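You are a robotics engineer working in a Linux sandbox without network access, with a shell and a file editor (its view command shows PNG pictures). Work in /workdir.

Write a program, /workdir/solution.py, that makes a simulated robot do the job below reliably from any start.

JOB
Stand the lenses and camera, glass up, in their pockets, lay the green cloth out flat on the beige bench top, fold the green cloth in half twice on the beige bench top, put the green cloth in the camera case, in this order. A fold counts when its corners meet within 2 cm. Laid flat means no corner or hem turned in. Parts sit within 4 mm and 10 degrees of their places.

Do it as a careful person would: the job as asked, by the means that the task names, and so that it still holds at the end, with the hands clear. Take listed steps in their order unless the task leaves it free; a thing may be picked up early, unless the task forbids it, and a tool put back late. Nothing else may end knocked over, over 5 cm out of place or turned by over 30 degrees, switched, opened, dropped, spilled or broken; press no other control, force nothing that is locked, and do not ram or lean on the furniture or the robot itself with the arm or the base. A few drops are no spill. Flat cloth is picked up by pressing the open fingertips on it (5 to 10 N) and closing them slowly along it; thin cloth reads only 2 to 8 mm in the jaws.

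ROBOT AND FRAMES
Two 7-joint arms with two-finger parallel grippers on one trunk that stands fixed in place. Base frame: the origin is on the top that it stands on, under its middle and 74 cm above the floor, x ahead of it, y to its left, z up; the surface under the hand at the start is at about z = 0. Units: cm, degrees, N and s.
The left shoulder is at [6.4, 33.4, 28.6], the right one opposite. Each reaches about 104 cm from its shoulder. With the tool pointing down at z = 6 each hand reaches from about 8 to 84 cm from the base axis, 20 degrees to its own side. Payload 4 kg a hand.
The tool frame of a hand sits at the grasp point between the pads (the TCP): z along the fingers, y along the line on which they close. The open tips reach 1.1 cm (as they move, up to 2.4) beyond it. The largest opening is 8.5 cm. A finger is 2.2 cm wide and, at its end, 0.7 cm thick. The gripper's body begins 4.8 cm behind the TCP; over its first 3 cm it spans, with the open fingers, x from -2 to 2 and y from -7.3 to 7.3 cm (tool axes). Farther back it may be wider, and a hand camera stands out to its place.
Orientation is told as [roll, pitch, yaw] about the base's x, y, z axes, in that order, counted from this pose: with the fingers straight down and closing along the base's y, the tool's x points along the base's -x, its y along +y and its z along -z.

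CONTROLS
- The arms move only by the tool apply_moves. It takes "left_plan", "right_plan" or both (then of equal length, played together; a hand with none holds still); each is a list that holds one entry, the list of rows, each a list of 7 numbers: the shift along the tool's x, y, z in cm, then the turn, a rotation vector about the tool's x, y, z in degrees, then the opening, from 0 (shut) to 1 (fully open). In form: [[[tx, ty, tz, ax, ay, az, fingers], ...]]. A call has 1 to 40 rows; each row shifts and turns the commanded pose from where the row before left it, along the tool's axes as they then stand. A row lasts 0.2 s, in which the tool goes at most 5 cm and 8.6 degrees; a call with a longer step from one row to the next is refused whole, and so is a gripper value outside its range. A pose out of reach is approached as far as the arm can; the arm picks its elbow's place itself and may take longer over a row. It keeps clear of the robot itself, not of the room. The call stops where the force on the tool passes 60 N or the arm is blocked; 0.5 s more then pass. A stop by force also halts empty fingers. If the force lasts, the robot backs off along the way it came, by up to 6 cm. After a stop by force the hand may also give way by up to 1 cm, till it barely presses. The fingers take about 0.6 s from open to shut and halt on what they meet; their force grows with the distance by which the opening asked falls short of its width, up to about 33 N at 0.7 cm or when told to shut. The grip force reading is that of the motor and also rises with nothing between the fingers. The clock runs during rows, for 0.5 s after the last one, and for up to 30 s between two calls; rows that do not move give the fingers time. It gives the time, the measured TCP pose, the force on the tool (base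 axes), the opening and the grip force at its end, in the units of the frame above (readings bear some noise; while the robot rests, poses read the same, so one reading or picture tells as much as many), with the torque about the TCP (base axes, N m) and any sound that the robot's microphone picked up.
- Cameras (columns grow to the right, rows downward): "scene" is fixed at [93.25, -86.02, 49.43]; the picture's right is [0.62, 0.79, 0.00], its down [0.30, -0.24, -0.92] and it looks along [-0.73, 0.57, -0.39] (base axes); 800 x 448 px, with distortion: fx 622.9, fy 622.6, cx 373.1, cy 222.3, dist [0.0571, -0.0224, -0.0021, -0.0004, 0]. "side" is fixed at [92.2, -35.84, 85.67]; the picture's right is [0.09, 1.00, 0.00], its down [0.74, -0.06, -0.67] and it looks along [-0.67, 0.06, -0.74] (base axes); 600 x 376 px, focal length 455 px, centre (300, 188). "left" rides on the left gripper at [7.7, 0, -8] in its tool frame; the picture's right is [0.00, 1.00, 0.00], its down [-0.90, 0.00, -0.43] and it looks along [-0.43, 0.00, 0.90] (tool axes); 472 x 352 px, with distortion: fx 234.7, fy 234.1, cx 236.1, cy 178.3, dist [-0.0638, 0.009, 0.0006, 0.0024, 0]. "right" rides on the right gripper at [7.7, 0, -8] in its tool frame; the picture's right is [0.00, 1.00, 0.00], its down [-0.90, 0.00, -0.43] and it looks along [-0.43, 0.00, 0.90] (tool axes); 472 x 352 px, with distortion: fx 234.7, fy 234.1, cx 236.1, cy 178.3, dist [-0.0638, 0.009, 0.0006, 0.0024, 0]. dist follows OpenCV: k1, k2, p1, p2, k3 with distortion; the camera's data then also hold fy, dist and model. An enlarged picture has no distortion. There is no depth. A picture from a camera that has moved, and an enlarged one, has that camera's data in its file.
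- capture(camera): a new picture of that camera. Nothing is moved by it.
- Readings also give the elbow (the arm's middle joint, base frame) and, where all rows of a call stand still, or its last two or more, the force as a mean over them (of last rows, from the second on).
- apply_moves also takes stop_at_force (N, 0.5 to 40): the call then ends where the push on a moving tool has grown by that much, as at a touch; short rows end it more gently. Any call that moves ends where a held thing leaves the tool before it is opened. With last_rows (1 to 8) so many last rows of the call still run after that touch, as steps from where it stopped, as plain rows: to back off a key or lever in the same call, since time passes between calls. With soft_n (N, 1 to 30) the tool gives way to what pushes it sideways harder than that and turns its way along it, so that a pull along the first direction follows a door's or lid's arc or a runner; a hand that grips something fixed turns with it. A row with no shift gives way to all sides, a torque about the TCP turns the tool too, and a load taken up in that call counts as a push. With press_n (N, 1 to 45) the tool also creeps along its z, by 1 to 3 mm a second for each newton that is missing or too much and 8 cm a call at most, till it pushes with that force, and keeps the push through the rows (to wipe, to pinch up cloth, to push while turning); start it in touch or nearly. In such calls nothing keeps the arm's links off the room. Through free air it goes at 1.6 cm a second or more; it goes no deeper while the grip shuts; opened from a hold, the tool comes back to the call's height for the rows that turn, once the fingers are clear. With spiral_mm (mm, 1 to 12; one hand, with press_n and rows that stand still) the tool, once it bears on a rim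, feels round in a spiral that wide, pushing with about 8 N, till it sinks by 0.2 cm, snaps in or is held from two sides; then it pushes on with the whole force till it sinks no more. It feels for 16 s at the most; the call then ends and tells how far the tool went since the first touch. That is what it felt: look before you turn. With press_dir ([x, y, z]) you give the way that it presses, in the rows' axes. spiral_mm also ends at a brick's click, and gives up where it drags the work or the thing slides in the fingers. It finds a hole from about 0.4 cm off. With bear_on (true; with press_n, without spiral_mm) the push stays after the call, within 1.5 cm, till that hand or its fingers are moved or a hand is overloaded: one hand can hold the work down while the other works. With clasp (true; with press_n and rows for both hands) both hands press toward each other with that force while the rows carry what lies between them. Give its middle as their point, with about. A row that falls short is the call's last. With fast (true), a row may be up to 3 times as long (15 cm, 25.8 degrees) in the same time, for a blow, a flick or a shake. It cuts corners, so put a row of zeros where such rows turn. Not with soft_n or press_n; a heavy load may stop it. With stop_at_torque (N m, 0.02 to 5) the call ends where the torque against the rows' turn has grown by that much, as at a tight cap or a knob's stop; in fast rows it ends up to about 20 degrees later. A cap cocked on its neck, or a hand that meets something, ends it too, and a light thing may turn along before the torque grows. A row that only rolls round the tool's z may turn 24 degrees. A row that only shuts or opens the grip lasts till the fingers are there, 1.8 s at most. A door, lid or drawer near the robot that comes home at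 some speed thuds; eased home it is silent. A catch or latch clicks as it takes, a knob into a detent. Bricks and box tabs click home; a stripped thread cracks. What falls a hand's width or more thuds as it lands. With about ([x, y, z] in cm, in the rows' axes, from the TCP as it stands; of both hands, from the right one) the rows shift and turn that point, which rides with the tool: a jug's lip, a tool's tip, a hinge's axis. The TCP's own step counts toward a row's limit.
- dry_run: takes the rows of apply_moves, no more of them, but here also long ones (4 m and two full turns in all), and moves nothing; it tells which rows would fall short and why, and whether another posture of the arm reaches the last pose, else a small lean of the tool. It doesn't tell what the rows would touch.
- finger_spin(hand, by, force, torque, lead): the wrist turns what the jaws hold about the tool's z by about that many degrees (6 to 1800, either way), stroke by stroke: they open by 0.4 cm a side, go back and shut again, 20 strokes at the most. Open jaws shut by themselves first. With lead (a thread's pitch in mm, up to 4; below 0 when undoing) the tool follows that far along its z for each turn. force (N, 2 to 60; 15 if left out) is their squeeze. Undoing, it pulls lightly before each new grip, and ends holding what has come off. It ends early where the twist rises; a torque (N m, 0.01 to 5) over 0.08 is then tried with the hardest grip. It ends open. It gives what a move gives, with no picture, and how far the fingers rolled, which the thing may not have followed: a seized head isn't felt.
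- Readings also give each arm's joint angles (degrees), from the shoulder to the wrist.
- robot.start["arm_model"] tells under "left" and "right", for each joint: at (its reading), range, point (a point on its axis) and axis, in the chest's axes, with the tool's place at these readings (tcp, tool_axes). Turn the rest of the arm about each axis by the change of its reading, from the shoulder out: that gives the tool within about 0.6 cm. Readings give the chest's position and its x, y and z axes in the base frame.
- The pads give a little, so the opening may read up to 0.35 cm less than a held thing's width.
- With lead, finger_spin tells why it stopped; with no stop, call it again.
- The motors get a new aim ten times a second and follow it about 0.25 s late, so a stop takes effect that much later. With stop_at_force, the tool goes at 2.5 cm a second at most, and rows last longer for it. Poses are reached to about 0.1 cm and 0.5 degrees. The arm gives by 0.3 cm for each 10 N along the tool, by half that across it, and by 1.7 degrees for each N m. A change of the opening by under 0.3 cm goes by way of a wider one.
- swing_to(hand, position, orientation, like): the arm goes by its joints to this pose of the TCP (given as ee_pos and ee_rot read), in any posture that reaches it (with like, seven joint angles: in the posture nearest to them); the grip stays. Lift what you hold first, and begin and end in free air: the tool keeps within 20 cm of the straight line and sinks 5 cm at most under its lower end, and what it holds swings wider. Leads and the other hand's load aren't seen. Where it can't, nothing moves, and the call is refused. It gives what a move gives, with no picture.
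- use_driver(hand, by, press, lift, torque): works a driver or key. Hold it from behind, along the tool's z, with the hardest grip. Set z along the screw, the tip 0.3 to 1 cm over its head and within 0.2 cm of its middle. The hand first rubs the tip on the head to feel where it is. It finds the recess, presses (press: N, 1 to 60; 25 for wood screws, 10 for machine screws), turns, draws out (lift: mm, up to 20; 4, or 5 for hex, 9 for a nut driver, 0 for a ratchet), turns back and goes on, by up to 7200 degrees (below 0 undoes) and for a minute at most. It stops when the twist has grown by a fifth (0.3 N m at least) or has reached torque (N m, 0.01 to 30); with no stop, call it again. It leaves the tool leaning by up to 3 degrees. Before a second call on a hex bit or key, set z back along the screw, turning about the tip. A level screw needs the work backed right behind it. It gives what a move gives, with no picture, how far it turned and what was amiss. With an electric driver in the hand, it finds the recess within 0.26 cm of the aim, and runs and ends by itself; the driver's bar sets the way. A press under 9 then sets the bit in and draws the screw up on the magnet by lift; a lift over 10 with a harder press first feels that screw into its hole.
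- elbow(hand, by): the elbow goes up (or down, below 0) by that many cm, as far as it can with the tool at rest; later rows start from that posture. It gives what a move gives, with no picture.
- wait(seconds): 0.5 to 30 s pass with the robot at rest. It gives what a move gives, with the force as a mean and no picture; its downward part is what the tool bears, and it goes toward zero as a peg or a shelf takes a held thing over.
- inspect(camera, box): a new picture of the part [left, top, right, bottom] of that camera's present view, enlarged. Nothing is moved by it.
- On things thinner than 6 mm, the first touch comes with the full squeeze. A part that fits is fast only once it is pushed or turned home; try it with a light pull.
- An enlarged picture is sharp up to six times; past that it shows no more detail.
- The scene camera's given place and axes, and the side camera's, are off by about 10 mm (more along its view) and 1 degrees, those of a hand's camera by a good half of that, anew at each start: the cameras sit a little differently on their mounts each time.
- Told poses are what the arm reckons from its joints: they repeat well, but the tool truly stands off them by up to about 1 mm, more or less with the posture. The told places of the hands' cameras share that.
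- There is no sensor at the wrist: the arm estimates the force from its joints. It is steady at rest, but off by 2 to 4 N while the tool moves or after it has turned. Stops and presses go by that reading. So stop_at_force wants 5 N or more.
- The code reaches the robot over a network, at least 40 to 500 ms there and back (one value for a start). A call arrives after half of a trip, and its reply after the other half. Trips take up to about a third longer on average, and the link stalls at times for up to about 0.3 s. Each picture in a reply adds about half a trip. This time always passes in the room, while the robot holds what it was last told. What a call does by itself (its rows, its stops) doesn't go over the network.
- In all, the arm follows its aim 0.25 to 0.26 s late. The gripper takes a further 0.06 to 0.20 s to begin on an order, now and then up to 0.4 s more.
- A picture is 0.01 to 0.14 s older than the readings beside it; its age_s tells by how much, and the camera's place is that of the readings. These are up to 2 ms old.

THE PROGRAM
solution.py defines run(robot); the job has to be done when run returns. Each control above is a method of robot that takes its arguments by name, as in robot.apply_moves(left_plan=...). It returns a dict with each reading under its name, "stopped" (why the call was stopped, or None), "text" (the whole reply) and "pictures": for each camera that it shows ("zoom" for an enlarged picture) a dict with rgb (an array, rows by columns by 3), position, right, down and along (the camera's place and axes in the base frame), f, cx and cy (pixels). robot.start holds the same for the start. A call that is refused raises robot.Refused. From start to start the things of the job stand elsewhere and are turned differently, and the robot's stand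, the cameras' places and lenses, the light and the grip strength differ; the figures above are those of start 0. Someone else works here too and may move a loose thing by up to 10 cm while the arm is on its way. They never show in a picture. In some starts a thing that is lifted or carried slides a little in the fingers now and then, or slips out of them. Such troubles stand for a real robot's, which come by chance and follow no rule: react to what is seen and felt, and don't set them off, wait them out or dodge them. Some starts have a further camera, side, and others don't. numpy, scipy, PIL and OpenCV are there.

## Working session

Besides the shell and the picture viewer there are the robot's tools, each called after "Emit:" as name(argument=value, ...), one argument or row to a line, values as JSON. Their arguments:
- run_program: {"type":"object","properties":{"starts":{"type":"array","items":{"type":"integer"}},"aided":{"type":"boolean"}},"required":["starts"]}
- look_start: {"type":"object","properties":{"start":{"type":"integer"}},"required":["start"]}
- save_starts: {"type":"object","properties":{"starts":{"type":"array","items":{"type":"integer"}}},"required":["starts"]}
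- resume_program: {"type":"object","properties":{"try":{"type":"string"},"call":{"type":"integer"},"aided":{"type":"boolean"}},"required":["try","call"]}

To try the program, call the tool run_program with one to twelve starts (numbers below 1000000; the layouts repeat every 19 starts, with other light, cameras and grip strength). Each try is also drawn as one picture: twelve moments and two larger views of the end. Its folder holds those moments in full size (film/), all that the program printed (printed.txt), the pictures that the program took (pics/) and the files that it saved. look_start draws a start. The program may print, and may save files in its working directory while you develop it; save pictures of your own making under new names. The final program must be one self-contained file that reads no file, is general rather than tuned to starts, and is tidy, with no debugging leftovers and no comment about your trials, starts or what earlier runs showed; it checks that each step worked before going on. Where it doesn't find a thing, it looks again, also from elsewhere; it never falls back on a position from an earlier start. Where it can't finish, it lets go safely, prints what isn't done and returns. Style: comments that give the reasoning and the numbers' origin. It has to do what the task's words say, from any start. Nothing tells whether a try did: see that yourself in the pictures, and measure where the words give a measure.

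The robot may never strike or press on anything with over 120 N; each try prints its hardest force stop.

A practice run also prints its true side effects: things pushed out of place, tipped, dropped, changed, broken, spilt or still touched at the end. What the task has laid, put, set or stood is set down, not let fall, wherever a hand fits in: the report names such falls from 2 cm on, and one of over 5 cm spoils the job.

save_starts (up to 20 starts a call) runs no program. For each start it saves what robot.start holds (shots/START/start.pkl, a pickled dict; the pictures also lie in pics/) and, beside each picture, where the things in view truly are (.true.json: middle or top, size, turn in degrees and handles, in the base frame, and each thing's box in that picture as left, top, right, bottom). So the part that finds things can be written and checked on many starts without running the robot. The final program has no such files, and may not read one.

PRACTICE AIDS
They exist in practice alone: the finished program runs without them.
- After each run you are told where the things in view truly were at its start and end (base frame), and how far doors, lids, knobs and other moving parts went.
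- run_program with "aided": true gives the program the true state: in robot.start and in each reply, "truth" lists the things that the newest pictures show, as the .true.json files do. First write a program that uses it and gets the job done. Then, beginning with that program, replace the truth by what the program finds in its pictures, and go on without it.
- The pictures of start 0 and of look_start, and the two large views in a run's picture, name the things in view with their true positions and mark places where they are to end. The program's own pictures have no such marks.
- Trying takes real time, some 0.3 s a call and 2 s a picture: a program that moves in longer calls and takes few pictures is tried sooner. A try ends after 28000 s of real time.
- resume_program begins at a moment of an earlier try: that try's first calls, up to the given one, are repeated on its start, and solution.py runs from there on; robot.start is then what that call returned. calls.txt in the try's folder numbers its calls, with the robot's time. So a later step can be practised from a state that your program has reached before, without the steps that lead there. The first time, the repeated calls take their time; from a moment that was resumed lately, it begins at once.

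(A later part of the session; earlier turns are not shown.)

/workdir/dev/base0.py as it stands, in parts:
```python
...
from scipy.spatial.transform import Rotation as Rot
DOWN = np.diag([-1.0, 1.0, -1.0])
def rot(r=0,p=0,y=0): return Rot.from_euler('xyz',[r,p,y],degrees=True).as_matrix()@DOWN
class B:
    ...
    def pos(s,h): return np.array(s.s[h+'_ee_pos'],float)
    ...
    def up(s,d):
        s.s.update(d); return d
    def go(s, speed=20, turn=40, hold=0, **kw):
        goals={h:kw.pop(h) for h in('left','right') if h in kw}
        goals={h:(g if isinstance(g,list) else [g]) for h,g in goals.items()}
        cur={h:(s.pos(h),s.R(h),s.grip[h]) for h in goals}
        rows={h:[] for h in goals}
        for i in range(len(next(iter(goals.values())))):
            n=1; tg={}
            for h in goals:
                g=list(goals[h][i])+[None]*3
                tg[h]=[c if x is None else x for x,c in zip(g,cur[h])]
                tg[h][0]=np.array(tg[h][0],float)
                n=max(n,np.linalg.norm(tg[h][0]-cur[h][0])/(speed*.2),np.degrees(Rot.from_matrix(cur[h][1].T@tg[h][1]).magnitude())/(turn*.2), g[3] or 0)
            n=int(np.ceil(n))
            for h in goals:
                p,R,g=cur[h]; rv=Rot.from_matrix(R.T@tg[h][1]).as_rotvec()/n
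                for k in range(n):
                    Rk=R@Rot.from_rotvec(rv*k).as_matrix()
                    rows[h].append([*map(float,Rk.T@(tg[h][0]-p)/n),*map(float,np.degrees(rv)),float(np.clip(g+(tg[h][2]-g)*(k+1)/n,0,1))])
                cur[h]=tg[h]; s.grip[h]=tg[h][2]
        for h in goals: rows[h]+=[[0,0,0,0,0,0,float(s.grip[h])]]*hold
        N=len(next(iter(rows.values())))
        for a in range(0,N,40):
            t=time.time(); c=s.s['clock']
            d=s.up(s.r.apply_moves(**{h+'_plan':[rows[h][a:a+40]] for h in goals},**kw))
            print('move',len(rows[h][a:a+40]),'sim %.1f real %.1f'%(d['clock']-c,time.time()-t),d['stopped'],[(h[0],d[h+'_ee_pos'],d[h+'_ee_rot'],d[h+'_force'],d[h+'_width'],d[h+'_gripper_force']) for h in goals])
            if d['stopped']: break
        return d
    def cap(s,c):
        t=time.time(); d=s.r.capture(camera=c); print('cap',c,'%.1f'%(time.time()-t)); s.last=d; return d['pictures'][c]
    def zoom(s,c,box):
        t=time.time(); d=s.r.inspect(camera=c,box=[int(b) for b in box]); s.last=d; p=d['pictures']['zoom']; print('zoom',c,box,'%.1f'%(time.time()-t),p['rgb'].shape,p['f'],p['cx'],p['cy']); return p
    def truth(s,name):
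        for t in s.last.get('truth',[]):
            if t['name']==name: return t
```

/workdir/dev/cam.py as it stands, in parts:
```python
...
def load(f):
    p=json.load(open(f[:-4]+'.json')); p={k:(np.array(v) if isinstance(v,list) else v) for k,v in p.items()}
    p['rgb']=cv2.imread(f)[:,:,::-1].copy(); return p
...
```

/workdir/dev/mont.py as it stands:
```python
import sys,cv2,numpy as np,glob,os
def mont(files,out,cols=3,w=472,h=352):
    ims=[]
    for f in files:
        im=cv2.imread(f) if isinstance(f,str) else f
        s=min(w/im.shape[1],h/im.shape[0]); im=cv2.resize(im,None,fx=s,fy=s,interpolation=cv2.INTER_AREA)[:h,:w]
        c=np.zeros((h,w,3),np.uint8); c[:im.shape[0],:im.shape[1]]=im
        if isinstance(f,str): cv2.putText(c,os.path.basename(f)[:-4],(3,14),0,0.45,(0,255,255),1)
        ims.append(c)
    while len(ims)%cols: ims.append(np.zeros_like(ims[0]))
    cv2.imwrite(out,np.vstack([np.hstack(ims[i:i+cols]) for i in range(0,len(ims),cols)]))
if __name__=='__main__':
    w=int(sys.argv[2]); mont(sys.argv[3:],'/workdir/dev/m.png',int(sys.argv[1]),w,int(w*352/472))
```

View /workdir/dev/m.png

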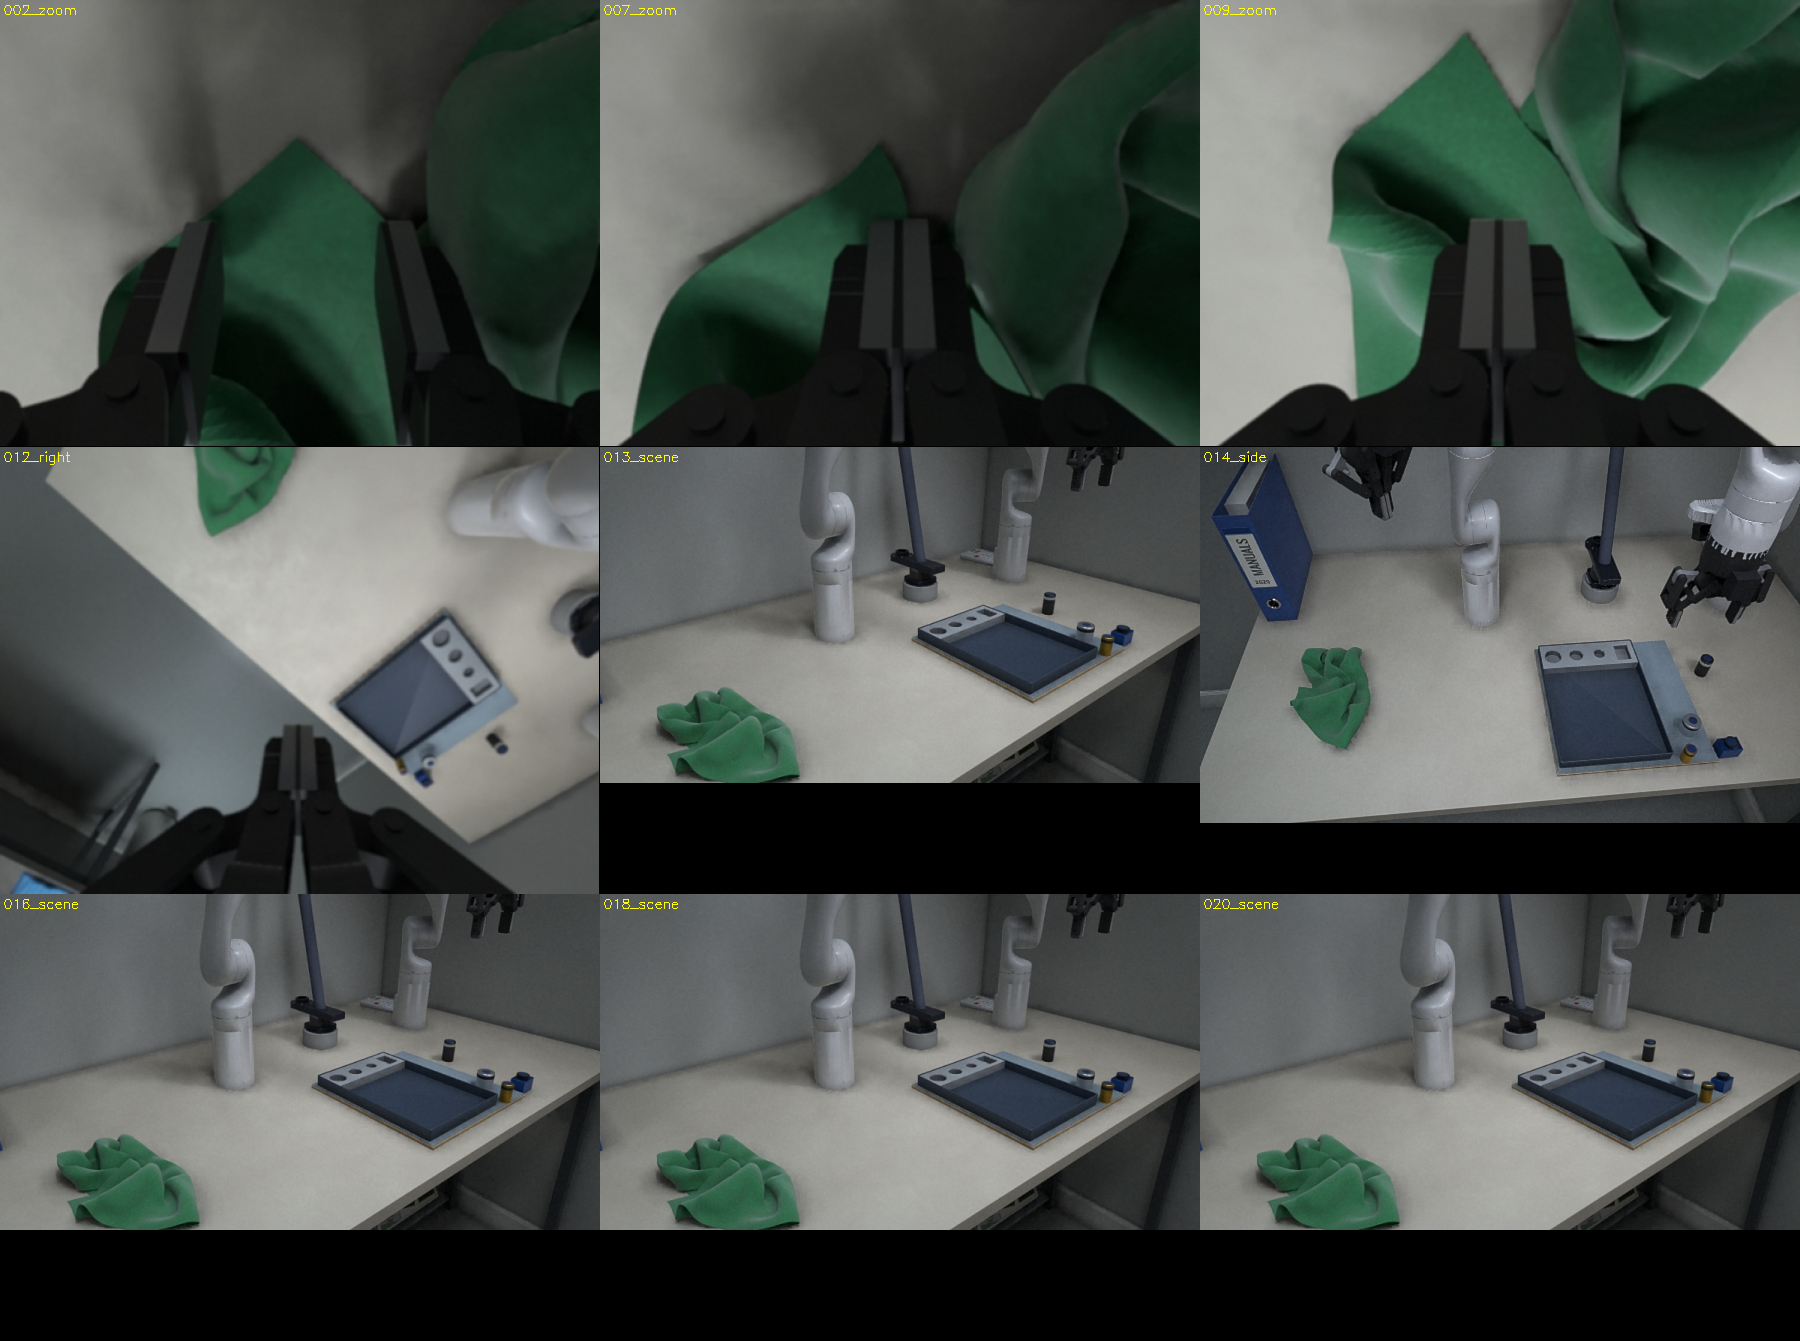

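```bash
cd /workdir; python3 - <<'EOF'
s=open('dev/base0.py').read()
s=s.replace("DOWN = np","""_print=print
def print(*a):
    with open('log.txt','a') as f: _print(*a,file=f)
DOWN = np""",1)
s=s.replace("print('cap',c,'%.1f'%(time.time()-t)); ","").replace("print('zoom',c,box,'%.1f'%(time.time()-t),p['rgb'].shape,p['f'],p['cx'],p['cy']); ","").replace("d['stopped'],[","(d['stopped'] or '')[:75],[")
s+='''    def cl(s):
        t=s.truth('green cloth')
        if t: print('CLOTH',t['centre'],t['own_corners'],t['top_z'],t['lies_open'])
        return t
'''
open('dev/base0.py','w').write(s)
EOF
cat dev/base0.py - > solution.py <<'EOF'
def run(robot):
    b=B(robot)
    R=rot(0,0,-45)
    P=np.array([26.5,-74.7,0])
    b.go(right=[(P+[0,0,12],R,0.8),(P+[0,0,3.2],R,0.8)])
    b.go(right=(P+[0,0,1.0],R),speed=1.5,stop_at_force=6)
    b.zoom('right',[118,130,354,306])
    d=b.go(right=(None,None,0.0,8),press_n=7,hold=2); print(d['text'])
    b.zoom('right',[118,130,354,306]); b.cl()
    b.go(right=(P+[0,0,10],R),speed=8)
    b.zoom('right',[118,130,354,306]); b.cl()
    if b.s['right_width']<0.03:
        P=np.array([38,-66,0]);R=rot()
        b.go(right=[(P+[0,0,12],R,1),(P+[0,0,3.2],R,1)])
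        b.go(right=(P+[0,0,0.6],R),speed=1.5,stop_at_force=6)
        b.zoom('right',[118,130,354,306])
        b.go(right=(None,None,0.0,8),press_n=7,hold=2)
        b.zoom('right',[118,130,354,306]); b.cl()
        b.go(right=(P+[0,0,10],R),speed=8)
        b.zoom('right',[118,130,354,306]); b.cl()
    b.go(right=[([36,-60.0,35],rot()),([48,-40.0,55],rot(0,-30,0))],speed=15,hold=5)
    b.cap('right'); b.cap('scene'); b.cap('side'); b.cl()
EOF
```

```text
(no output)
```

Emit:
run_program(
  starts=[0],
  aided=true,
)

```text
start 0: the program ran to its end; ended at 21 s after 11 calls; force stops 0; side effects: backdrop is still touched; picture: runs/004_start0/film.png
truly, at the start (base frame, cm): silver lens middle [45.5, 8.2, 2.8], turned -157.0 degrees; black lens middle [30.3, 17.3, 2.7], turned -10.0 degrees; gold lens middle [51.9, 5.3, 3.0], turned 37.0 degrees; blue camera middle [50.6, 14.5, 2.0], turned 2.0 degrees; green cloth middle [27.1, -67.5, 1.6], its own corners [[22.1, -74.5, 0.1], [17.9, -68.2, 0.1], [40.0, -69.1, 0.1], [25.5, -75.7, 0.1]], 27% lying open; beige bench top top [16.5, -19.5, 0.0], turned 90.0 degrees; camera case top [39.9, -9.0, 1.3], turned 90.0 degrees; camera kit board middle [36.5, -4.5, 0.5], turned 90.0 degrees; camera case middle [36.5, -9.0, 2.2], turned 90.0 degrees
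truly, at the end (base frame, cm): silver lens middle [45.5, 8.2, 2.8], turned -157.0 degrees; black lens middle [30.3, 17.3, 2.7], turned -10.0 degrees; gold lens middle [51.9, 5.3, 3.0], turned 37.0 degrees; blue camera middle [50.6, 14.5, 2.0], turned 2.0 degrees; green cloth middle [51.5, -40.1, 31.4], its own corners [[50.7, -42.2, 22.9], [57.9, -37.7, 9.4], [50.6, -38.5, 25.7], [49.2, -40.2, 53.0]], 14% lying open; beige bench top top [16.5, -19.5, 0.0], turned 90.0 degrees; camera case top [39.9, -9.0, 1.3], turned 90.0 degrees; camera kit board middle [36.5, -4.5, 0.5], turned 90.0 degrees; camera case middle [36.5, -9.0, 2.2], turned 90.0 degrees
```

```bash
cd /workdir; ls runs/004*; cat runs/004*/log.txt | cut -c1-330;python3 dev/mont.py 3 500 $(ls runs/004*/pics/*.png | grep -v 000_)
```

```text
calls.txt
film
film.png
log.txt
pics
printed.txt
solution.py
move 13 sim 3.4 real 8.1  [('r', [26.56, -74.67, 3.17], [0.0, -0.2, -44.7], [-1.8, -0.3, 2.2], 6.8, 0.1)]
move 8 sim 2.4 real 12.9 stopped in row 8 (right hand): the force on the tool changed by as much as  [('r', [26.47, -74.72, 1.81], [0.1, 0.1, -45.1], [2.8, 0.2, 1.3], 6.83, 0.5)]
move 10 sim 4.8 real 31.6  [('r', [26.61, -74.83, 2.55], [-0.1, -0.1, -45.0], [2.0, 2.1, 7.0], 0.2, 29.1)]
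clock: 10.6
left_ee_pos: [45.97, -0.53, 36.23]
left_ee_rot: [0.0, 0.0, 0.0]
left_force: [0.1, 0.7, 0.3]
left_mean force: [-0.69, 0.17, 0.08]
left_wrist_torque: [-0.15, 0.05, 0.0]
left_width: 8.53
left_gripper_force: 0.1
left_joint angles: [46.4, 29.6, 12.9, 57.1, -6.3, 93.9, 144.5]
left_elbow: [20.8, 18.2, 65.09]
right_ee_pos: [26.61, -74.83, 2.55]
right_ee_rot: [-0.1, -0.1, -45.0]
right_force: [2.0, 2.1, 7.0]
right_mean force: [2.16, 1.6, 8.1]
right_wrist_torque: [-0.06, 0.29, -0.02]
right_width: 0.2
right_gripper_force: 29.1
right_joint angles: [-28.7, 56.9, 59.2, 103.8, -59.3, 56.7, -111.2]
right_elbow: [36.81, -50.81, 51.08]
right joints allow a turn about the tool's z of: [70.0, -360.0]
chest position: [0.01, -0.01, 28.58]
chest axes: [[1.0, 0.0, 0.0001], [0.0, 1.0, -0.0001], [-0.0001, 0.0001, 1.0]]
CLOTH [26.4, -68.4, 1.4] [[20.5, -76.7, 0.1], [18.1, -68.5, 0.1], [40.1, -69.2, 0.1], [26.5, -74.7, 0.1]] 5.6 0.29
move 5 sim 2.4 real 15.3  [('r', [26.4, -74.64, 9.71], [-0.2, 0.1, -45.0], [0.5, -0.8, -1.2], 0.2, 27.9)]
CLOTH [26.3, -68.4, 1.9] [[20.5, -76.7, 0.1], [18.1, -68.5, 0.1], [40.0, -69.4, 0.1], [26.3, -74.5, 7.3]] 9.4 0.28
move 27 sim 6.6 real 40.4  [('r', [48.06, -40.24, 55.18], [0.5, -30.1, -0.6], [1.2, -0.1, -2.0], 0.2, 29.3)]
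CLOTH [51.6, -40.4, 31.4] [[51.0, -42.7, 22.9], [57.5, -38.1, 9.3], [50.7, -39.2, 25.6], [49.2, -40.2, 53.0]] 55.4 0.14
```

View /workdir/dev/m.png

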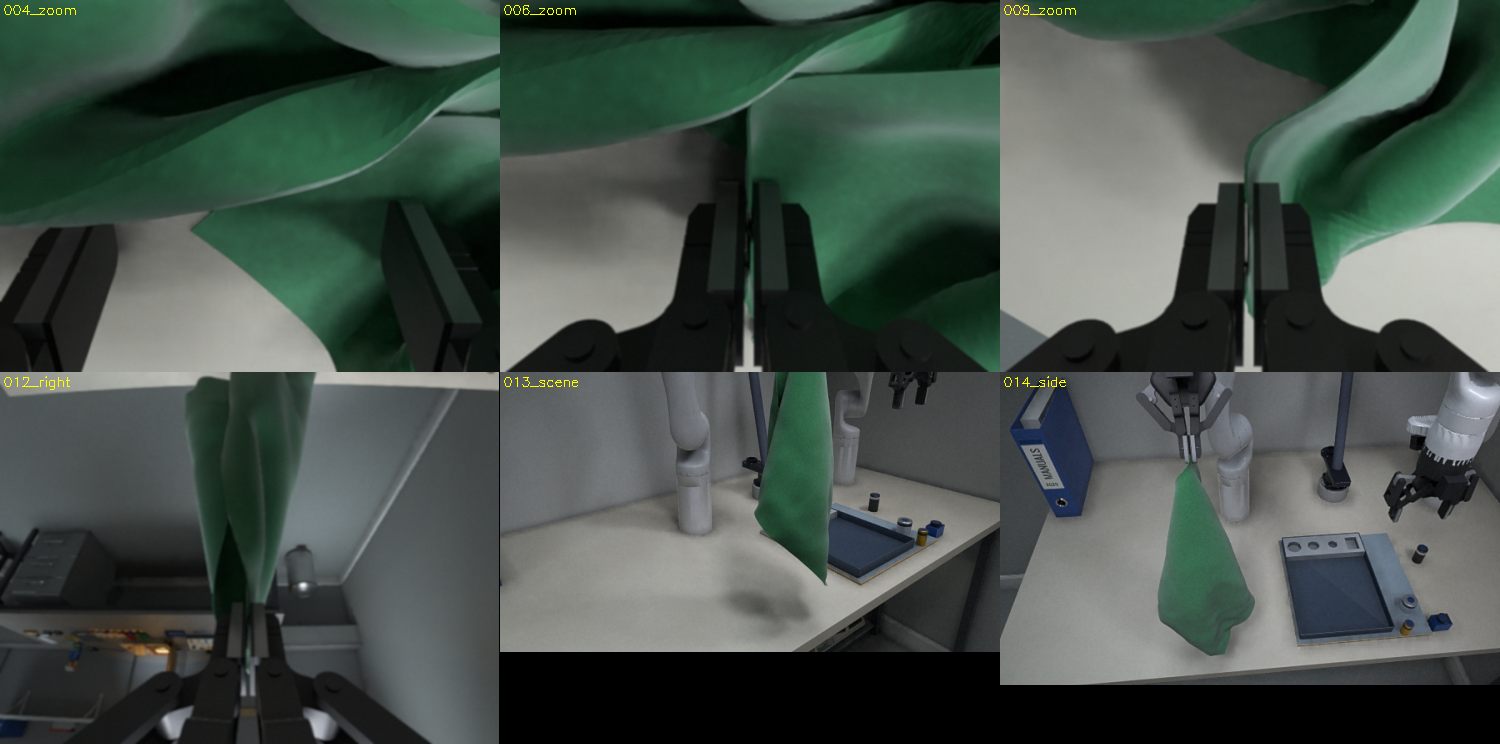

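```bash
cd /workdir
cd dev; python3 -c "
import pickle,numpy as np
from scipy.spatial.transform import Rotation as Rot
np.set_printoptions(precision=2,suppress=True)
for s in (0,):
  d=pickle.load(open(f'../shots/{s}/start.pkl','rb'))
  for h in ('left','right'):
    m=d['arm_model'][h]; P=np.array(m['point']+[m['tcp']]);A=np.array(m['axis']);T=np.array(m['tool_axes']).T
    for i in range(7):
        R=Rot.from_rotvec(-np.radians(m['at'][i])*A[i]).as_matrix()
        P[i+1:]=(P[i+1:]-P[i])@R.T+P[i];A[i+1:]=A[i+1:]@R.T;T=R@T
    print(h);print(np.c_[P[:7],A],P[7]);print(T)
for s in range(20):
  d=pickle.load(open(f'../shots/{s}/start.pkl','rb'))
  print(s,*[np.round(d[h+k]).astype(int) for h in('left','right') for k in ('_joint angles','_elbow')],d['left_ee_rot'][2],d['right_ee_rot'][2])
"
```

```text
left
[[  6.    33.   -12.83   0.     0.    -1.  ]
 [  6.    33.54   0.    -0.     1.     0.  ]
 [  6.    34.17  21.04   0.    -0.     1.  ]
 [  6.    33.54  42.08  -0.     1.    -0.  ]
 [  6.01  32.89  62.92   0.     0.     1.  ]
 [  6.    32.88  73.52  -0.     1.     0.  ]
 [  6.    32.87  90.27   0.    -0.     1.  ]] [  6.01  32.86 104.47]
[[-1.  0.  0.]
 [-0. -1. -0.]
 [ 0. -0.  1.]]
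right
[[  6.   -33.   -12.83   0.     0.     1.  ]
 [  6.   -33.54   0.    -0.     1.     0.  ]
 [  6.   -34.17  21.04  -0.     0.    -1.  ]
 [  6.   -33.54  42.08  -0.     1.     0.  ]
 [  6.   -32.9   62.93  -0.     0.    -1.  ]
 [  6.01 -32.88  73.52  -0.     1.     0.  ]
 [  6.01 -32.87  90.26  -0.     0.    -1.  ]] [  6.02 -32.88 104.47]
[[-1.  0.  0.]
 [-0. -1. -0.]
 [ 0. -0.  1.]]
0 [ 46  30  13  57  -6  94 144] [21 18 65] [  43   24   86   98  -25   81 -134] [ 20 -22  67] 0.0 -0.1
1 [ 43  38  -9  54   6  88 130] [26 16 62] [ -21    9   20   93   -3   78 -139] [ 12 -36  70] 0.0 0.0
2 [ 36  33 -13  52   7  96 133] [25 20 64] [ -18   20   28   76   -9   86 -135] [ 20 -38  68] 0.0 0.0
3 [-55  29 -80  99  30  77 149] [17 50 66] [ 33  15 -10  86   3  79 136] [ 15 -28  69] 0.1 0.0
4 [ 36  32 -12  53   6  95 134] [24 20 64] [   4   21   42   82  -14   82 -143] [ 22 -33  68] 0.0 0.0
5 [ 49  28  -3  83   2  69 128] [20 18 66] [  -7    8   31   89   -4   84 -141] [ 12 -34  70] -0.1 0.0
6 [ 34  36 -24  48  14  98 129] [27 20 63] [   1   23   42   80  -15   82 -139] [ 23 -33  67] -0.1 0.0
7 [  28   23   57   95  -20   73 -147] [21 26 67] [ 43  19  -2  83   1  78 135] [ 16 -24  68] 0.0 0.0
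8 [  23   29   65   88  -27   80 -136] [26 26 65] [ 13  25 -29  84  12  74 137] [ 23 -30  67] 0.1 0.1
9 [ -31   28   50   78  -21   83 -100] [23 44 66] [ 48  20   2  73  -1  87 134] [ 16 -23  68] 0.0 0.0
10 [ 36  50 -16  31  12 100 136] [32 14 56] [   9   27   50   80  -20   82 -139] [ 25 -31  66] 0.0 0.0
11 [ 34  38 -26  45  16  99 127] [28 19 62] [  -1   16   38   87  -10   81 -141] [ 18 -34  69] 0.2 0.0
12 [ -58   34 -108   99   32   93  128] [17 54 64] [ 38  14  -4  80   1  86 138] [ 14 -27  69] 0.0 0.0
13 [ 40  52  -7  23   5 105 138] [32 12 55] [ -19   26   22   84  -10   72 -137] [ 23 -40  66] -0.2 -0.1
14 [-60  34 -96  92  34  92 144] [17 54 64] [ 38  18  -6  89   2  73 135] [ 17 -25  68] 0.0 0.0
15 [ 51  34  18  51 -10  97 143] [21 15 64] [ -21   26   22   84  -10   72 -136] [ 23 -40  66] -0.1 0.1
16 [ 36  33 -13  52   7  96 134] [25 20 64] [  22   13   55   93  -11   80 -145] [ 16 -30  69] 0.0 0.0
17 [ 47  31  13  55  -7  95 144] [21 18 65] [   9   20   43   96  -14   69 -143] [ 21 -31  68] 0.0 0.0
18 [  22   34   59   81  -29   81 -143] [28 25 63] [ 42  21  -4  90   2  69 134] [ 18 -23  68] 0.0 0.0
19 [ 34  45 -11  43   8  92 139] [31 17 58] [  49   19   92   96  -19   85 -135] [ 16 -23  68] 0.0 0.0
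```

```bash
cd /workdir; mkdir -p src; cat > src/a_rig.py <<'EOF'
import cv2
import numpy as np
from scipy import ndimage
from scipy.optimize import least_squares
from scipy.spatial.transform import Rotation

HANDS = ("left", "right")
SIDE = {"left": 1.0, "right": -1.0}
OTHER = {"left": "right", "right": "left"}
UP = np.array([0.0, 0.0, 1.0])
DOWN = np.diag([-1.0, 1.0, -1.0])  # the tool's axes at roll = pitch = yaw = 0


class Trouble(Exception):
    """A step did not work; whoever catches it looks again and retries."""


# ---------------------------------------------------------------- geometry

def unit(v):
    v = np.asarray(v, float)
    return v / np.maximum(np.linalg.norm(v, axis=-1, keepdims=True), 1e-9)


def length(v):
    return np.linalg.norm(v, axis=-1)


def at_height(p, z):
    return np.array([p[0], p[1], z], float)


def heading(degrees):
    return np.array([np.cos(np.radians(degrees)), np.sin(np.radians(degrees)), 0.0])


def bearing(v):
    return float(np.degrees(np.arctan2(v[1], v[0])))


def wrap(degrees):
    return (degrees + 180.0) % 360.0 - 180.0


def turn(axis, degrees):
    return cv2.Rodrigues(unit(axis) * np.radians(degrees))[0]


def turn_between(a, b):
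    """Rotation vector (degrees, in a's axes) that takes the axes a to the axes b."""
    return Rotation.from_matrix(a.T @ b).as_rotvec(degrees=True)


def tool_axes(yaw, lean=0.0, toward=0.0):
    """Fingers down at that yaw, then leant so that they point toward a bearing."""
    return turn(heading(toward - 90), lean) @ turn(UP, yaw) @ DOWN


def blend(start, end, share):
    """The pose that lies this share of the way from one pose to another."""
    step = turn_between(start[1], end[1])
    return start[0] + share * (end[0] - start[0]), start[1] @ turn(step, share * length(step))


# ---------------------------------------------------------------- the arms

# From arm_model: shoulder to elbow, elbow to wrist, wrist to TCP.
UPPER_ARM, FOREARM, WRIST = 42.1, 31.4, 30.95


def shoulder(hand):
    return np.array([6.0, 33.0 * SIDE[hand], 28.6])


def posture(hand, p, axes):
    """Joint angles for a tool pose with the elbow straight up, or None if out of reach."""
    d = p - WRIST * axes[:, 2] - shoulder(hand)
    cos_elbow = (d @ d - UPPER_ARM ** 2 - FOREARM ** 2) / (2 * UPPER_ARM * FOREARM)
    if abs(cos_elbow) > 1:
        return None
    elbow = np.arccos(cos_elbow)
    swing = np.arctan2(d[1], d[0])
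    lift = np.arctan2(np.hypot(d[0], d[1]), d[2]) - np.arctan2(
        FOREARM * np.sin(elbow), UPPER_ARM + FOREARM * cos_elbow)
    ca, sa, cb, sb = np.cos(swing), np.sin(swing), np.cos(lift + elbow), np.sin(lift + elbow)
    m = np.array([[ca * cb, sa * cb, -sb], [-sa, ca, 0], [ca * sb, sa * sb, cb]]) @ axes
    s = SIDE[hand]
    return np.degrees([-s * swing, lift, 0.0, elbow, s * np.arctan2(m[1, 2], m[0, 2]),
                       np.arccos(np.clip(m[2, 2], -1, 1)), s * np.arctan2(-m[2, 1], m[2, 0])])


def easy_yaw(hand, p):
    """The yaw that leaves the last joint in the middle of its range."""
    return bearing(np.asarray(p, float) - shoulder(hand)) + 180.0
EOF
cat > dev/exp1.py <<'EOF'
def run(robot):
    b=B(robot); b.last=robot.start
    np.set_printoptions(precision=1,suppress=True)
    cy=[t for t in robot.start['truth'] if t['name']=='camera case' and 'centre' in t][0]['centre'][1]
    def rep(h):
        print('   q',h,b.s[h+'_joint angles'],'el',b.s[h+'_elbow'],'model',posture(h,b.pos(h),b.R(h)))
    def swing(h,p,R):
        p=np.array(p,float); t=time.time(); c=b.s['clock']
        try:
            d=b.up(robot.swing_to(hand=h,position=p.tolist(),orientation=Rot.from_matrix(R@DOWN).as_euler('xyz',degrees=True).tolist(),like=posture(h,p,R).tolist()))
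            print('swing',h,p,'sim %.1f real %.1f'%(d['clock']-c,time.time()-t),d['stopped'],d[h+'_ee_pos'],d[h+'_ee_rot']); rep(h)
        except robot.Refused as e: print('REFUSED',e)
    def go(h,p,R):
        b.go(**{h:(p,R)}); rep(h)
    swing('right',[38,-45,40],tool_axes(180)); swing('left',[40,25,40],tool_axes(180))
    b.cap('left'); b.cap('right')
    if cy<0:
        go('left',[45,10,15],tool_axes(150))
        go('left',[30,15,12],tool_axes(90))
        go('left',[45,12,12],tool_axes(90,30,-90))
        go('left',[45,5,12],tool_axes(90,60,90))
        go('left',[45,5,12],tool_axes(40,60,40))
        swing('left',[40,25,40],tool_axes(180))
        go('left',[40,-20,30],tool_axes(130,20,-60))
        go('left',[25,-55,12],tool_axes(110,50,-80))
        go('left',[45,-45,12],tool_axes(180,45,-90))
        go('left',[40,-20,50],tool_axes(180,45,-90))
        go('left',[40,25,40],tool_axes(180))
    else:
        go('right',[40,-20,20],tool_axes(180))
        swing('left',[40,15,25],tool_axes(90,60,-90))
        for y in (180,225,270): 
            go('right',[40,-20,12],tool_axes(y)); b.zoom('left',[118,0,354,176]); b.cap('left')
        go('left',[40,25,40],tool_axes(180))
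        go('right',[20,-52,8],tool_axes(120))
        go('right',[20,-42,8],tool_axes(150,25,150))
        go('right',[35,-30,50],tool_axes(180))
        go('right',[45,0,10],tool_axes(220))
EOF
cat dev/base0.py src/a_rig.py dev/exp1.py > solution.py
```

```text
(no output)
```

Emit:
run_program(
  starts=[1,3],
  aided=true,
)

```text
start 1: the program ran to its end; ended at 49 s after 15 calls; force stops 0; side effects: none; picture: runs/005_start1/film.png
truly, at the start (base frame, cm): silver lens middle [51.8, 7.2, 2.8], turned 45.0 degrees; black lens middle [33.1, 8.6, 3.6], turned 64.0 degrees; gold lens middle [43.8, 23.5, 2.1], turned -167.0 degrees; blue camera middle [40.0, 14.5, 2.0], turned 169.0 degrees; green cloth middle [28.1, -77.1, 1.7], its own corners [[29.9, -85.4, 0.1], [19.5, -80.7, 0.2], [36.5, -66.8, 0.1], [33.5, -82.6, 0.1]], 23% lying open; beige bench top top [16.5, -19.5, 0.0], turned 90.0 degrees; camera case top [39.9, -9.0, 1.3], turned 90.0 degrees; camera kit board middle [36.5, -4.5, 0.5], turned 90.0 degrees; camera case middle [36.5, -9.0, 2.2], turned 90.0 degrees
truly, at the end (base frame, cm): silver lens middle [51.8, 7.2, 2.8], turned 45.0 degrees; black lens middle [33.1, 8.6, 3.6], turned 64.0 degrees; gold lens middle [43.8, 23.5, 2.1], turned -167.0 degrees; blue camera middle [40.0, 14.5, 2.0], turned 169.0 degrees; green cloth middle [28.1, -77.1, 1.7], its own corners [[29.9, -85.4, 0.1], [19.5, -80.7, 0.2], [36.5, -66.8, 0.1], [33.5, -82.6, 0.1]], 23% lying open; beige bench top top [16.5, -19.5, 0.0], turned 90.0 degrees; camera case top [39.9, -9.0, 1.3], turned 90.0 degrees

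start 3: the program ran to its end; ended at 51 s after 20 calls; force stops 0; side effects: none; picture: runs/005_start3/film.png
truly, at the start (base frame, cm): silver lens middle [53.9, 49.9, 1.9], turned -162.0 degrees; black lens middle [36.7, 40.5, 3.6], turned -156.0 degrees; gold lens middle [31.6, 35.6, 3.0], turned 71.0 degrees; blue camera middle [42.8, 44.6, 2.4], turned -61.0 degrees; green cloth middle [23.2, -37.6, 2.0], its own corners [[19.7, -47.1, 0.1], [14.1, -37.3, 0.2], [32.0, -37.2, 0.1], [25.2, -44.0, 0.1]], 22% lying open; beige bench top top [16.5, 10.5, 0.0], turned 90.0 degrees; camera case top [39.9, 21.0, 1.3], turned 90.0 degrees; camera kit board middle [36.5, 25.5, 0.5], turned 90.0 degrees; camera case middle [36.5, 21.0, 2.2], turned 90.0 degrees
truly, at the end (base frame, cm): silver lens middle [53.9, 49.9, 1.9], turned -162.0 degrees; black lens middle [36.7, 40.5, 3.6], turned -156.0 degrees; gold lens middle [31.6, 35.6, 3.0], turned 71.0 degrees; blue camera middle [42.8, 44.6, 2.4], turned -61.0 degrees; green cloth middle [23.2, -37.6, 2.0], its own corners [[19.7, -47.1, 0.1], [14.1, -37.3, 0.2], [32.0, -37.2, 0.1], [25.2, -44.0, 0.1]], 22% lying open; beige bench top top [16.5, 10.5, 0.0], turned 90.0 degrees; camera case top [39.9, 21.0, 1.3], turned 90.0 degrees; camera case middle [36.5, 21.0, 2.2], turned 90.0 degrees; camera kit board middle [36.5, 25.5, 0.5], turned 90.0 degrees
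```

```bash
cd /workdir; cat runs/00[56]*/log.txt | sed 's/, \[[^]]*\], 8.5.*//' | cut -c1-230;python3 dev/mont.py 4 400 $(ls runs/00[56]*/pics/*.png | grep -v 000_); stat -c '%y %n' runs/00[56]*/film.png
```

```text
swing right [ 38. -45.  40.] sim 8.8 real 12.6 None [38.03, -45.02, 39.98] [0.2, 0.0, 179.9]
   q right [-19.9, 3.7, 0.8, 85.7, 0.1, 90.6, 20.6] el [8.4, -34.4, 70.6] model [-20.4   3.8   0.   85.6   0.2  90.5  20.3]
swing left [40. 25. 40.] sim 7.9 real 12.9 None [39.95, 25.0, 40.04] [0.0, -0.1, 180.0]
   q left [16.5, 4.7, 3.9, 84.5, -0.3, 91.0, -12.6] el [9.5, 32.52, 70.51] model [ 13.2   4.8   0.   84.4  -0.   90.9 -13.2]
move 8 sim 2.7 real 3.8  [('l', [45.07, 9.96, 14.9], [0.1, 0.1, 150.1]
   q left [24.1, 29.8, -9.0, 98.6, 5.5, 52.0, -5.4] el [25.19, 25.0, 65.11] model [30.5 29.4  0.  98.9 -0.1 51.6 -0.5]
move 8 sim 2.2 real 3.6  [('l', [30.0, 15.06, 12.11], [0.0, -0.2, 89.6]
   q left [15.2, 19.1, -26.6, 127.8, 14.6, 36.0, 37.9] el [19.2, 29.99, 68.4] model [ 36.9  16.8   0.  128.5   0.3  34.7  53.2]
move 4 sim 2.2 real 3.1  [('l', [44.98, 12.01, 11.9], [-0.1, 30.1, 90.5]
   q left [-23.9, 40.6, -46.9, 113.9, -1.5, 27.9, 77.5] el [30.41, 44.62, 60.8] model [  8.   30.9   0.  115.1 -49.7  40.5 122. ]
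move 12 sim 3.7 real 7.1  [('l', [45.08, 5.04, 12.14], [-0.1, -59.9, 90.0]
   q left [53.8, 70.4, -1.6, 48.2, 34.2, 112.5, 32.9] el [29.82, 1.29, 42.7] model [ 54.5  70.4   0.   48.2  32.9 112.2  33.4]
move 7 sim 2.0 real 3.5  [('l', [44.94, 5.05, 12.0], [0.4, -60.3, 39.4]
   q left [64.5, 52.1, -5.1, 98.1, 62.7, 75.7, 28.4] el [20.69, 3.3, 54.5] model [67.9 51.9  0.  98.3 60.  72.7 30. ]
swing left [40. 25. 40.] sim 4.0 real 7.6 None [40.0, 25.04, 40.04] [-0.1, 0.1, 180.0]
   q left [16.7, 4.6, 4.0, 84.6, -0.1, 90.8, -12.7] el [9.4, 32.5, 70.49] model [ 13.3   4.7   0.   84.5   0.1  90.7 -13.3]
move 12 sim 3.0 real 4.8  [('l', [39.98, -20.08, 30.01], [3.7, 19.5, 130.6]
   q left [46.1, 32.4, -19.3, 68.8, 11.8, 60.6, -14.7] el [21.9, 17.31, 64.22] model [56.8 30.9  0.  69.3 -1.4 60.  -6.2]
move 11 sim 2.7 real 5.6  [('l', [25.12, -55.09, 12.29], [11.6, 49.1, 115.4]
   q left [72.4, 66.2, -12.4, 50.5, 22.6, 14.5, -21.7] el [18.1, -3.51, 45.7] model [77.  65.4  0.  51.  -9.  13.7  0.7]
move 10 sim 2.8 real 4.5  [('l', [45.0, -44.97, 11.86], [45.0, -0.1, 180.0]
   q left [47.2, 70.0, -26.7, 42.3, -5.4, 33.7, -45.1] el [33.32, 4.5, 43.21] model [ 55.2  67.5   0.   42.9 -41.3  37.8 -29.1]
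move 12 sim 3.1 real 6.2  [('l', [39.95, -19.98, 50.0], [45.0, 0.1, 180.0]
   q left [22.0, 24.2, -36.0, 61.3, -14.2, 62.7, -48.4] el [21.89, 27.3, 67.1] model [ 42.5  20.7   0.   62.2 -34.4  67.2 -37.5]
move 12 sim 3.8 real 6.3  [('l', [40.09, 24.99, 39.83], [0.2, 0.2, 179.9]
   q left [-8.8, 5.8, -24.5, 84.1, 2.2, 90.3, -15.5] el [9.89, 34.18, 70.5] model [ 13.1   4.8   0.   84.8  -0.1  90.2 -13. ]
swing right [ 38. -45.  40.] sim 6.6 real 9.8 None [38.02, -44.98, 40.01] [0.2, -0.1, 179.9]
   q right [-16.3, 3.7, 4.6, 85.6, -0.1, 90.8, 20.8] el [8.51, -34.32, 70.61] model [-20.3   3.8   0.   85.5   0.2  90.7  20.2]
swing left [40. 25. 40.] sim 8.9 real 13.8 None [39.97, 25.06, 40.02] [-0.3, -0.1, -180.0]
   q left [10.8, 4.9, -2.7, 84.2, 0.5, 91.0, -13.5] el [9.61, 32.9, 70.51] model [ 13.4   4.9   0.   84.4   0.3  90.9 -13.4]
move 9 sim 3.6 real 4.8  [('r', [40.03, -19.96, 20.18], [-0.1, -0.1, 179.9]
   q right [7.4, 15.9, -16.5, 109.9, 5.2, 55.1, -26.5] el [17.3, -32.09, 69.09] model [ 20.9  14.9   0.  110.4  -0.2  54.8 -20.9]
swing left [40. 15. 25.] sim 8.8 real 13.2 None [40.01, 15.03, 25.03] [0.1, 59.9, 90.2]
   q left [-15.9, 24.9, -1.6, 121.5, -61.0, 72.1, 145.5] el [22.89, 38.4, 66.7] model [-14.5  25.    0.  121.6 -61.4  72.6 145.9]
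move 3 sim 1.3 real 3.2  [('r', [39.97, -20.0, 11.9], [-0.2, 0.3, -179.7]
   q right [9.7, 24.0, -14.4, 117.7, 9.1, 39.1, -29.6] el [22.8, -30.7, 67.1] model [ 20.9  23.1   0.  118.1  -0.1  38.4 -20.5]
move 6 sim 2.2 real 2.8  [('r', [40.0, -20.01, 12.05], [0.0, -0.1, -135.3]
   q right [1.2, 25.8, -26.0, 116.7, 16.9, 41.2, 6.9] el [24.11, -33.2, 66.62] model [ 20.9  23.2   0.  117.5   0.1  39.4  23.7]
move 6 sim 2.9 real 4.0  [('r', [40.0, -19.98, 12.0], [0.1, -0.1, -90.0]
   q right [-8.1, 28.9, -39.5, 116.6, 26.8, 43.4, 42.2] el [25.68, -36.49, 65.6] model [ 21.1  23.2   0.  117.7   0.2  39.1  68.8]
move 14 sim 4.0 real 6.2  [('l', [40.0, 25.02, 39.97], [0.2, 0.3, -180.0]
   q left [2.7, 4.9, -11.3, 84.5, 0.8, 90.4, -14.0] el [9.5, 33.42, 70.51] model [ 13.1   4.6   0.   84.8  -0.1  90.3 -13.1]
move 19 sim 4.6 real 7.5  [('r', [20.11, -52.09, 8.04], [0.2, -0.3, 120.1]
   q right [-50.2, 18.2, 4.2, 141.9, -3.4, 20.3, -2.5] el [13.99, -43.51, 68.61] model [-53.3  18.4   0.  141.8   0.5  20.1  -7. ]
move 5 sim 1.6 real 3.8  [('r', [19.98, -41.96, 7.99], [0.4, -25.0, 150.1]
   q right [-35.0, 27.9, -4.8, 133.4, 4.1, 43.8, -3.1] el [21.81, -44.72, 65.82] model [-31.   27.9   0.  133.6   1.3  43.5   0.1]
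move 12 sim 3.0 real 5.3  [('r', [34.76, -30.26, 50.21], [-0.2, 0.2, -180.0]
   q right [-16.4, -0.7, -20.8, 71.1, -0.5, 109.3, -4.5] el [5.2, -33.38, 70.7] model [  5.2  -1.1   0.   71.7  -0.2 109.3  -5.3]
move 13 sim 3.4 real 6.0  [('r', [45.21, 0.05, 9.93], [-0.2, 0.1, -140.1]
   q right [21.5, 44.3, -31.3, 88.8, 26.3, 54.3, -21.1] el [33.28, -22.9, 58.9] model [40.  39.9  0.  89.6 -0.3 50.3  0.1]
1970-01-01 00:00:00.000000000 +0000 runs/005_start1/film.png
1970-01-01 00:00:00.000000000 +0000 runs/005_start3/film.png
```

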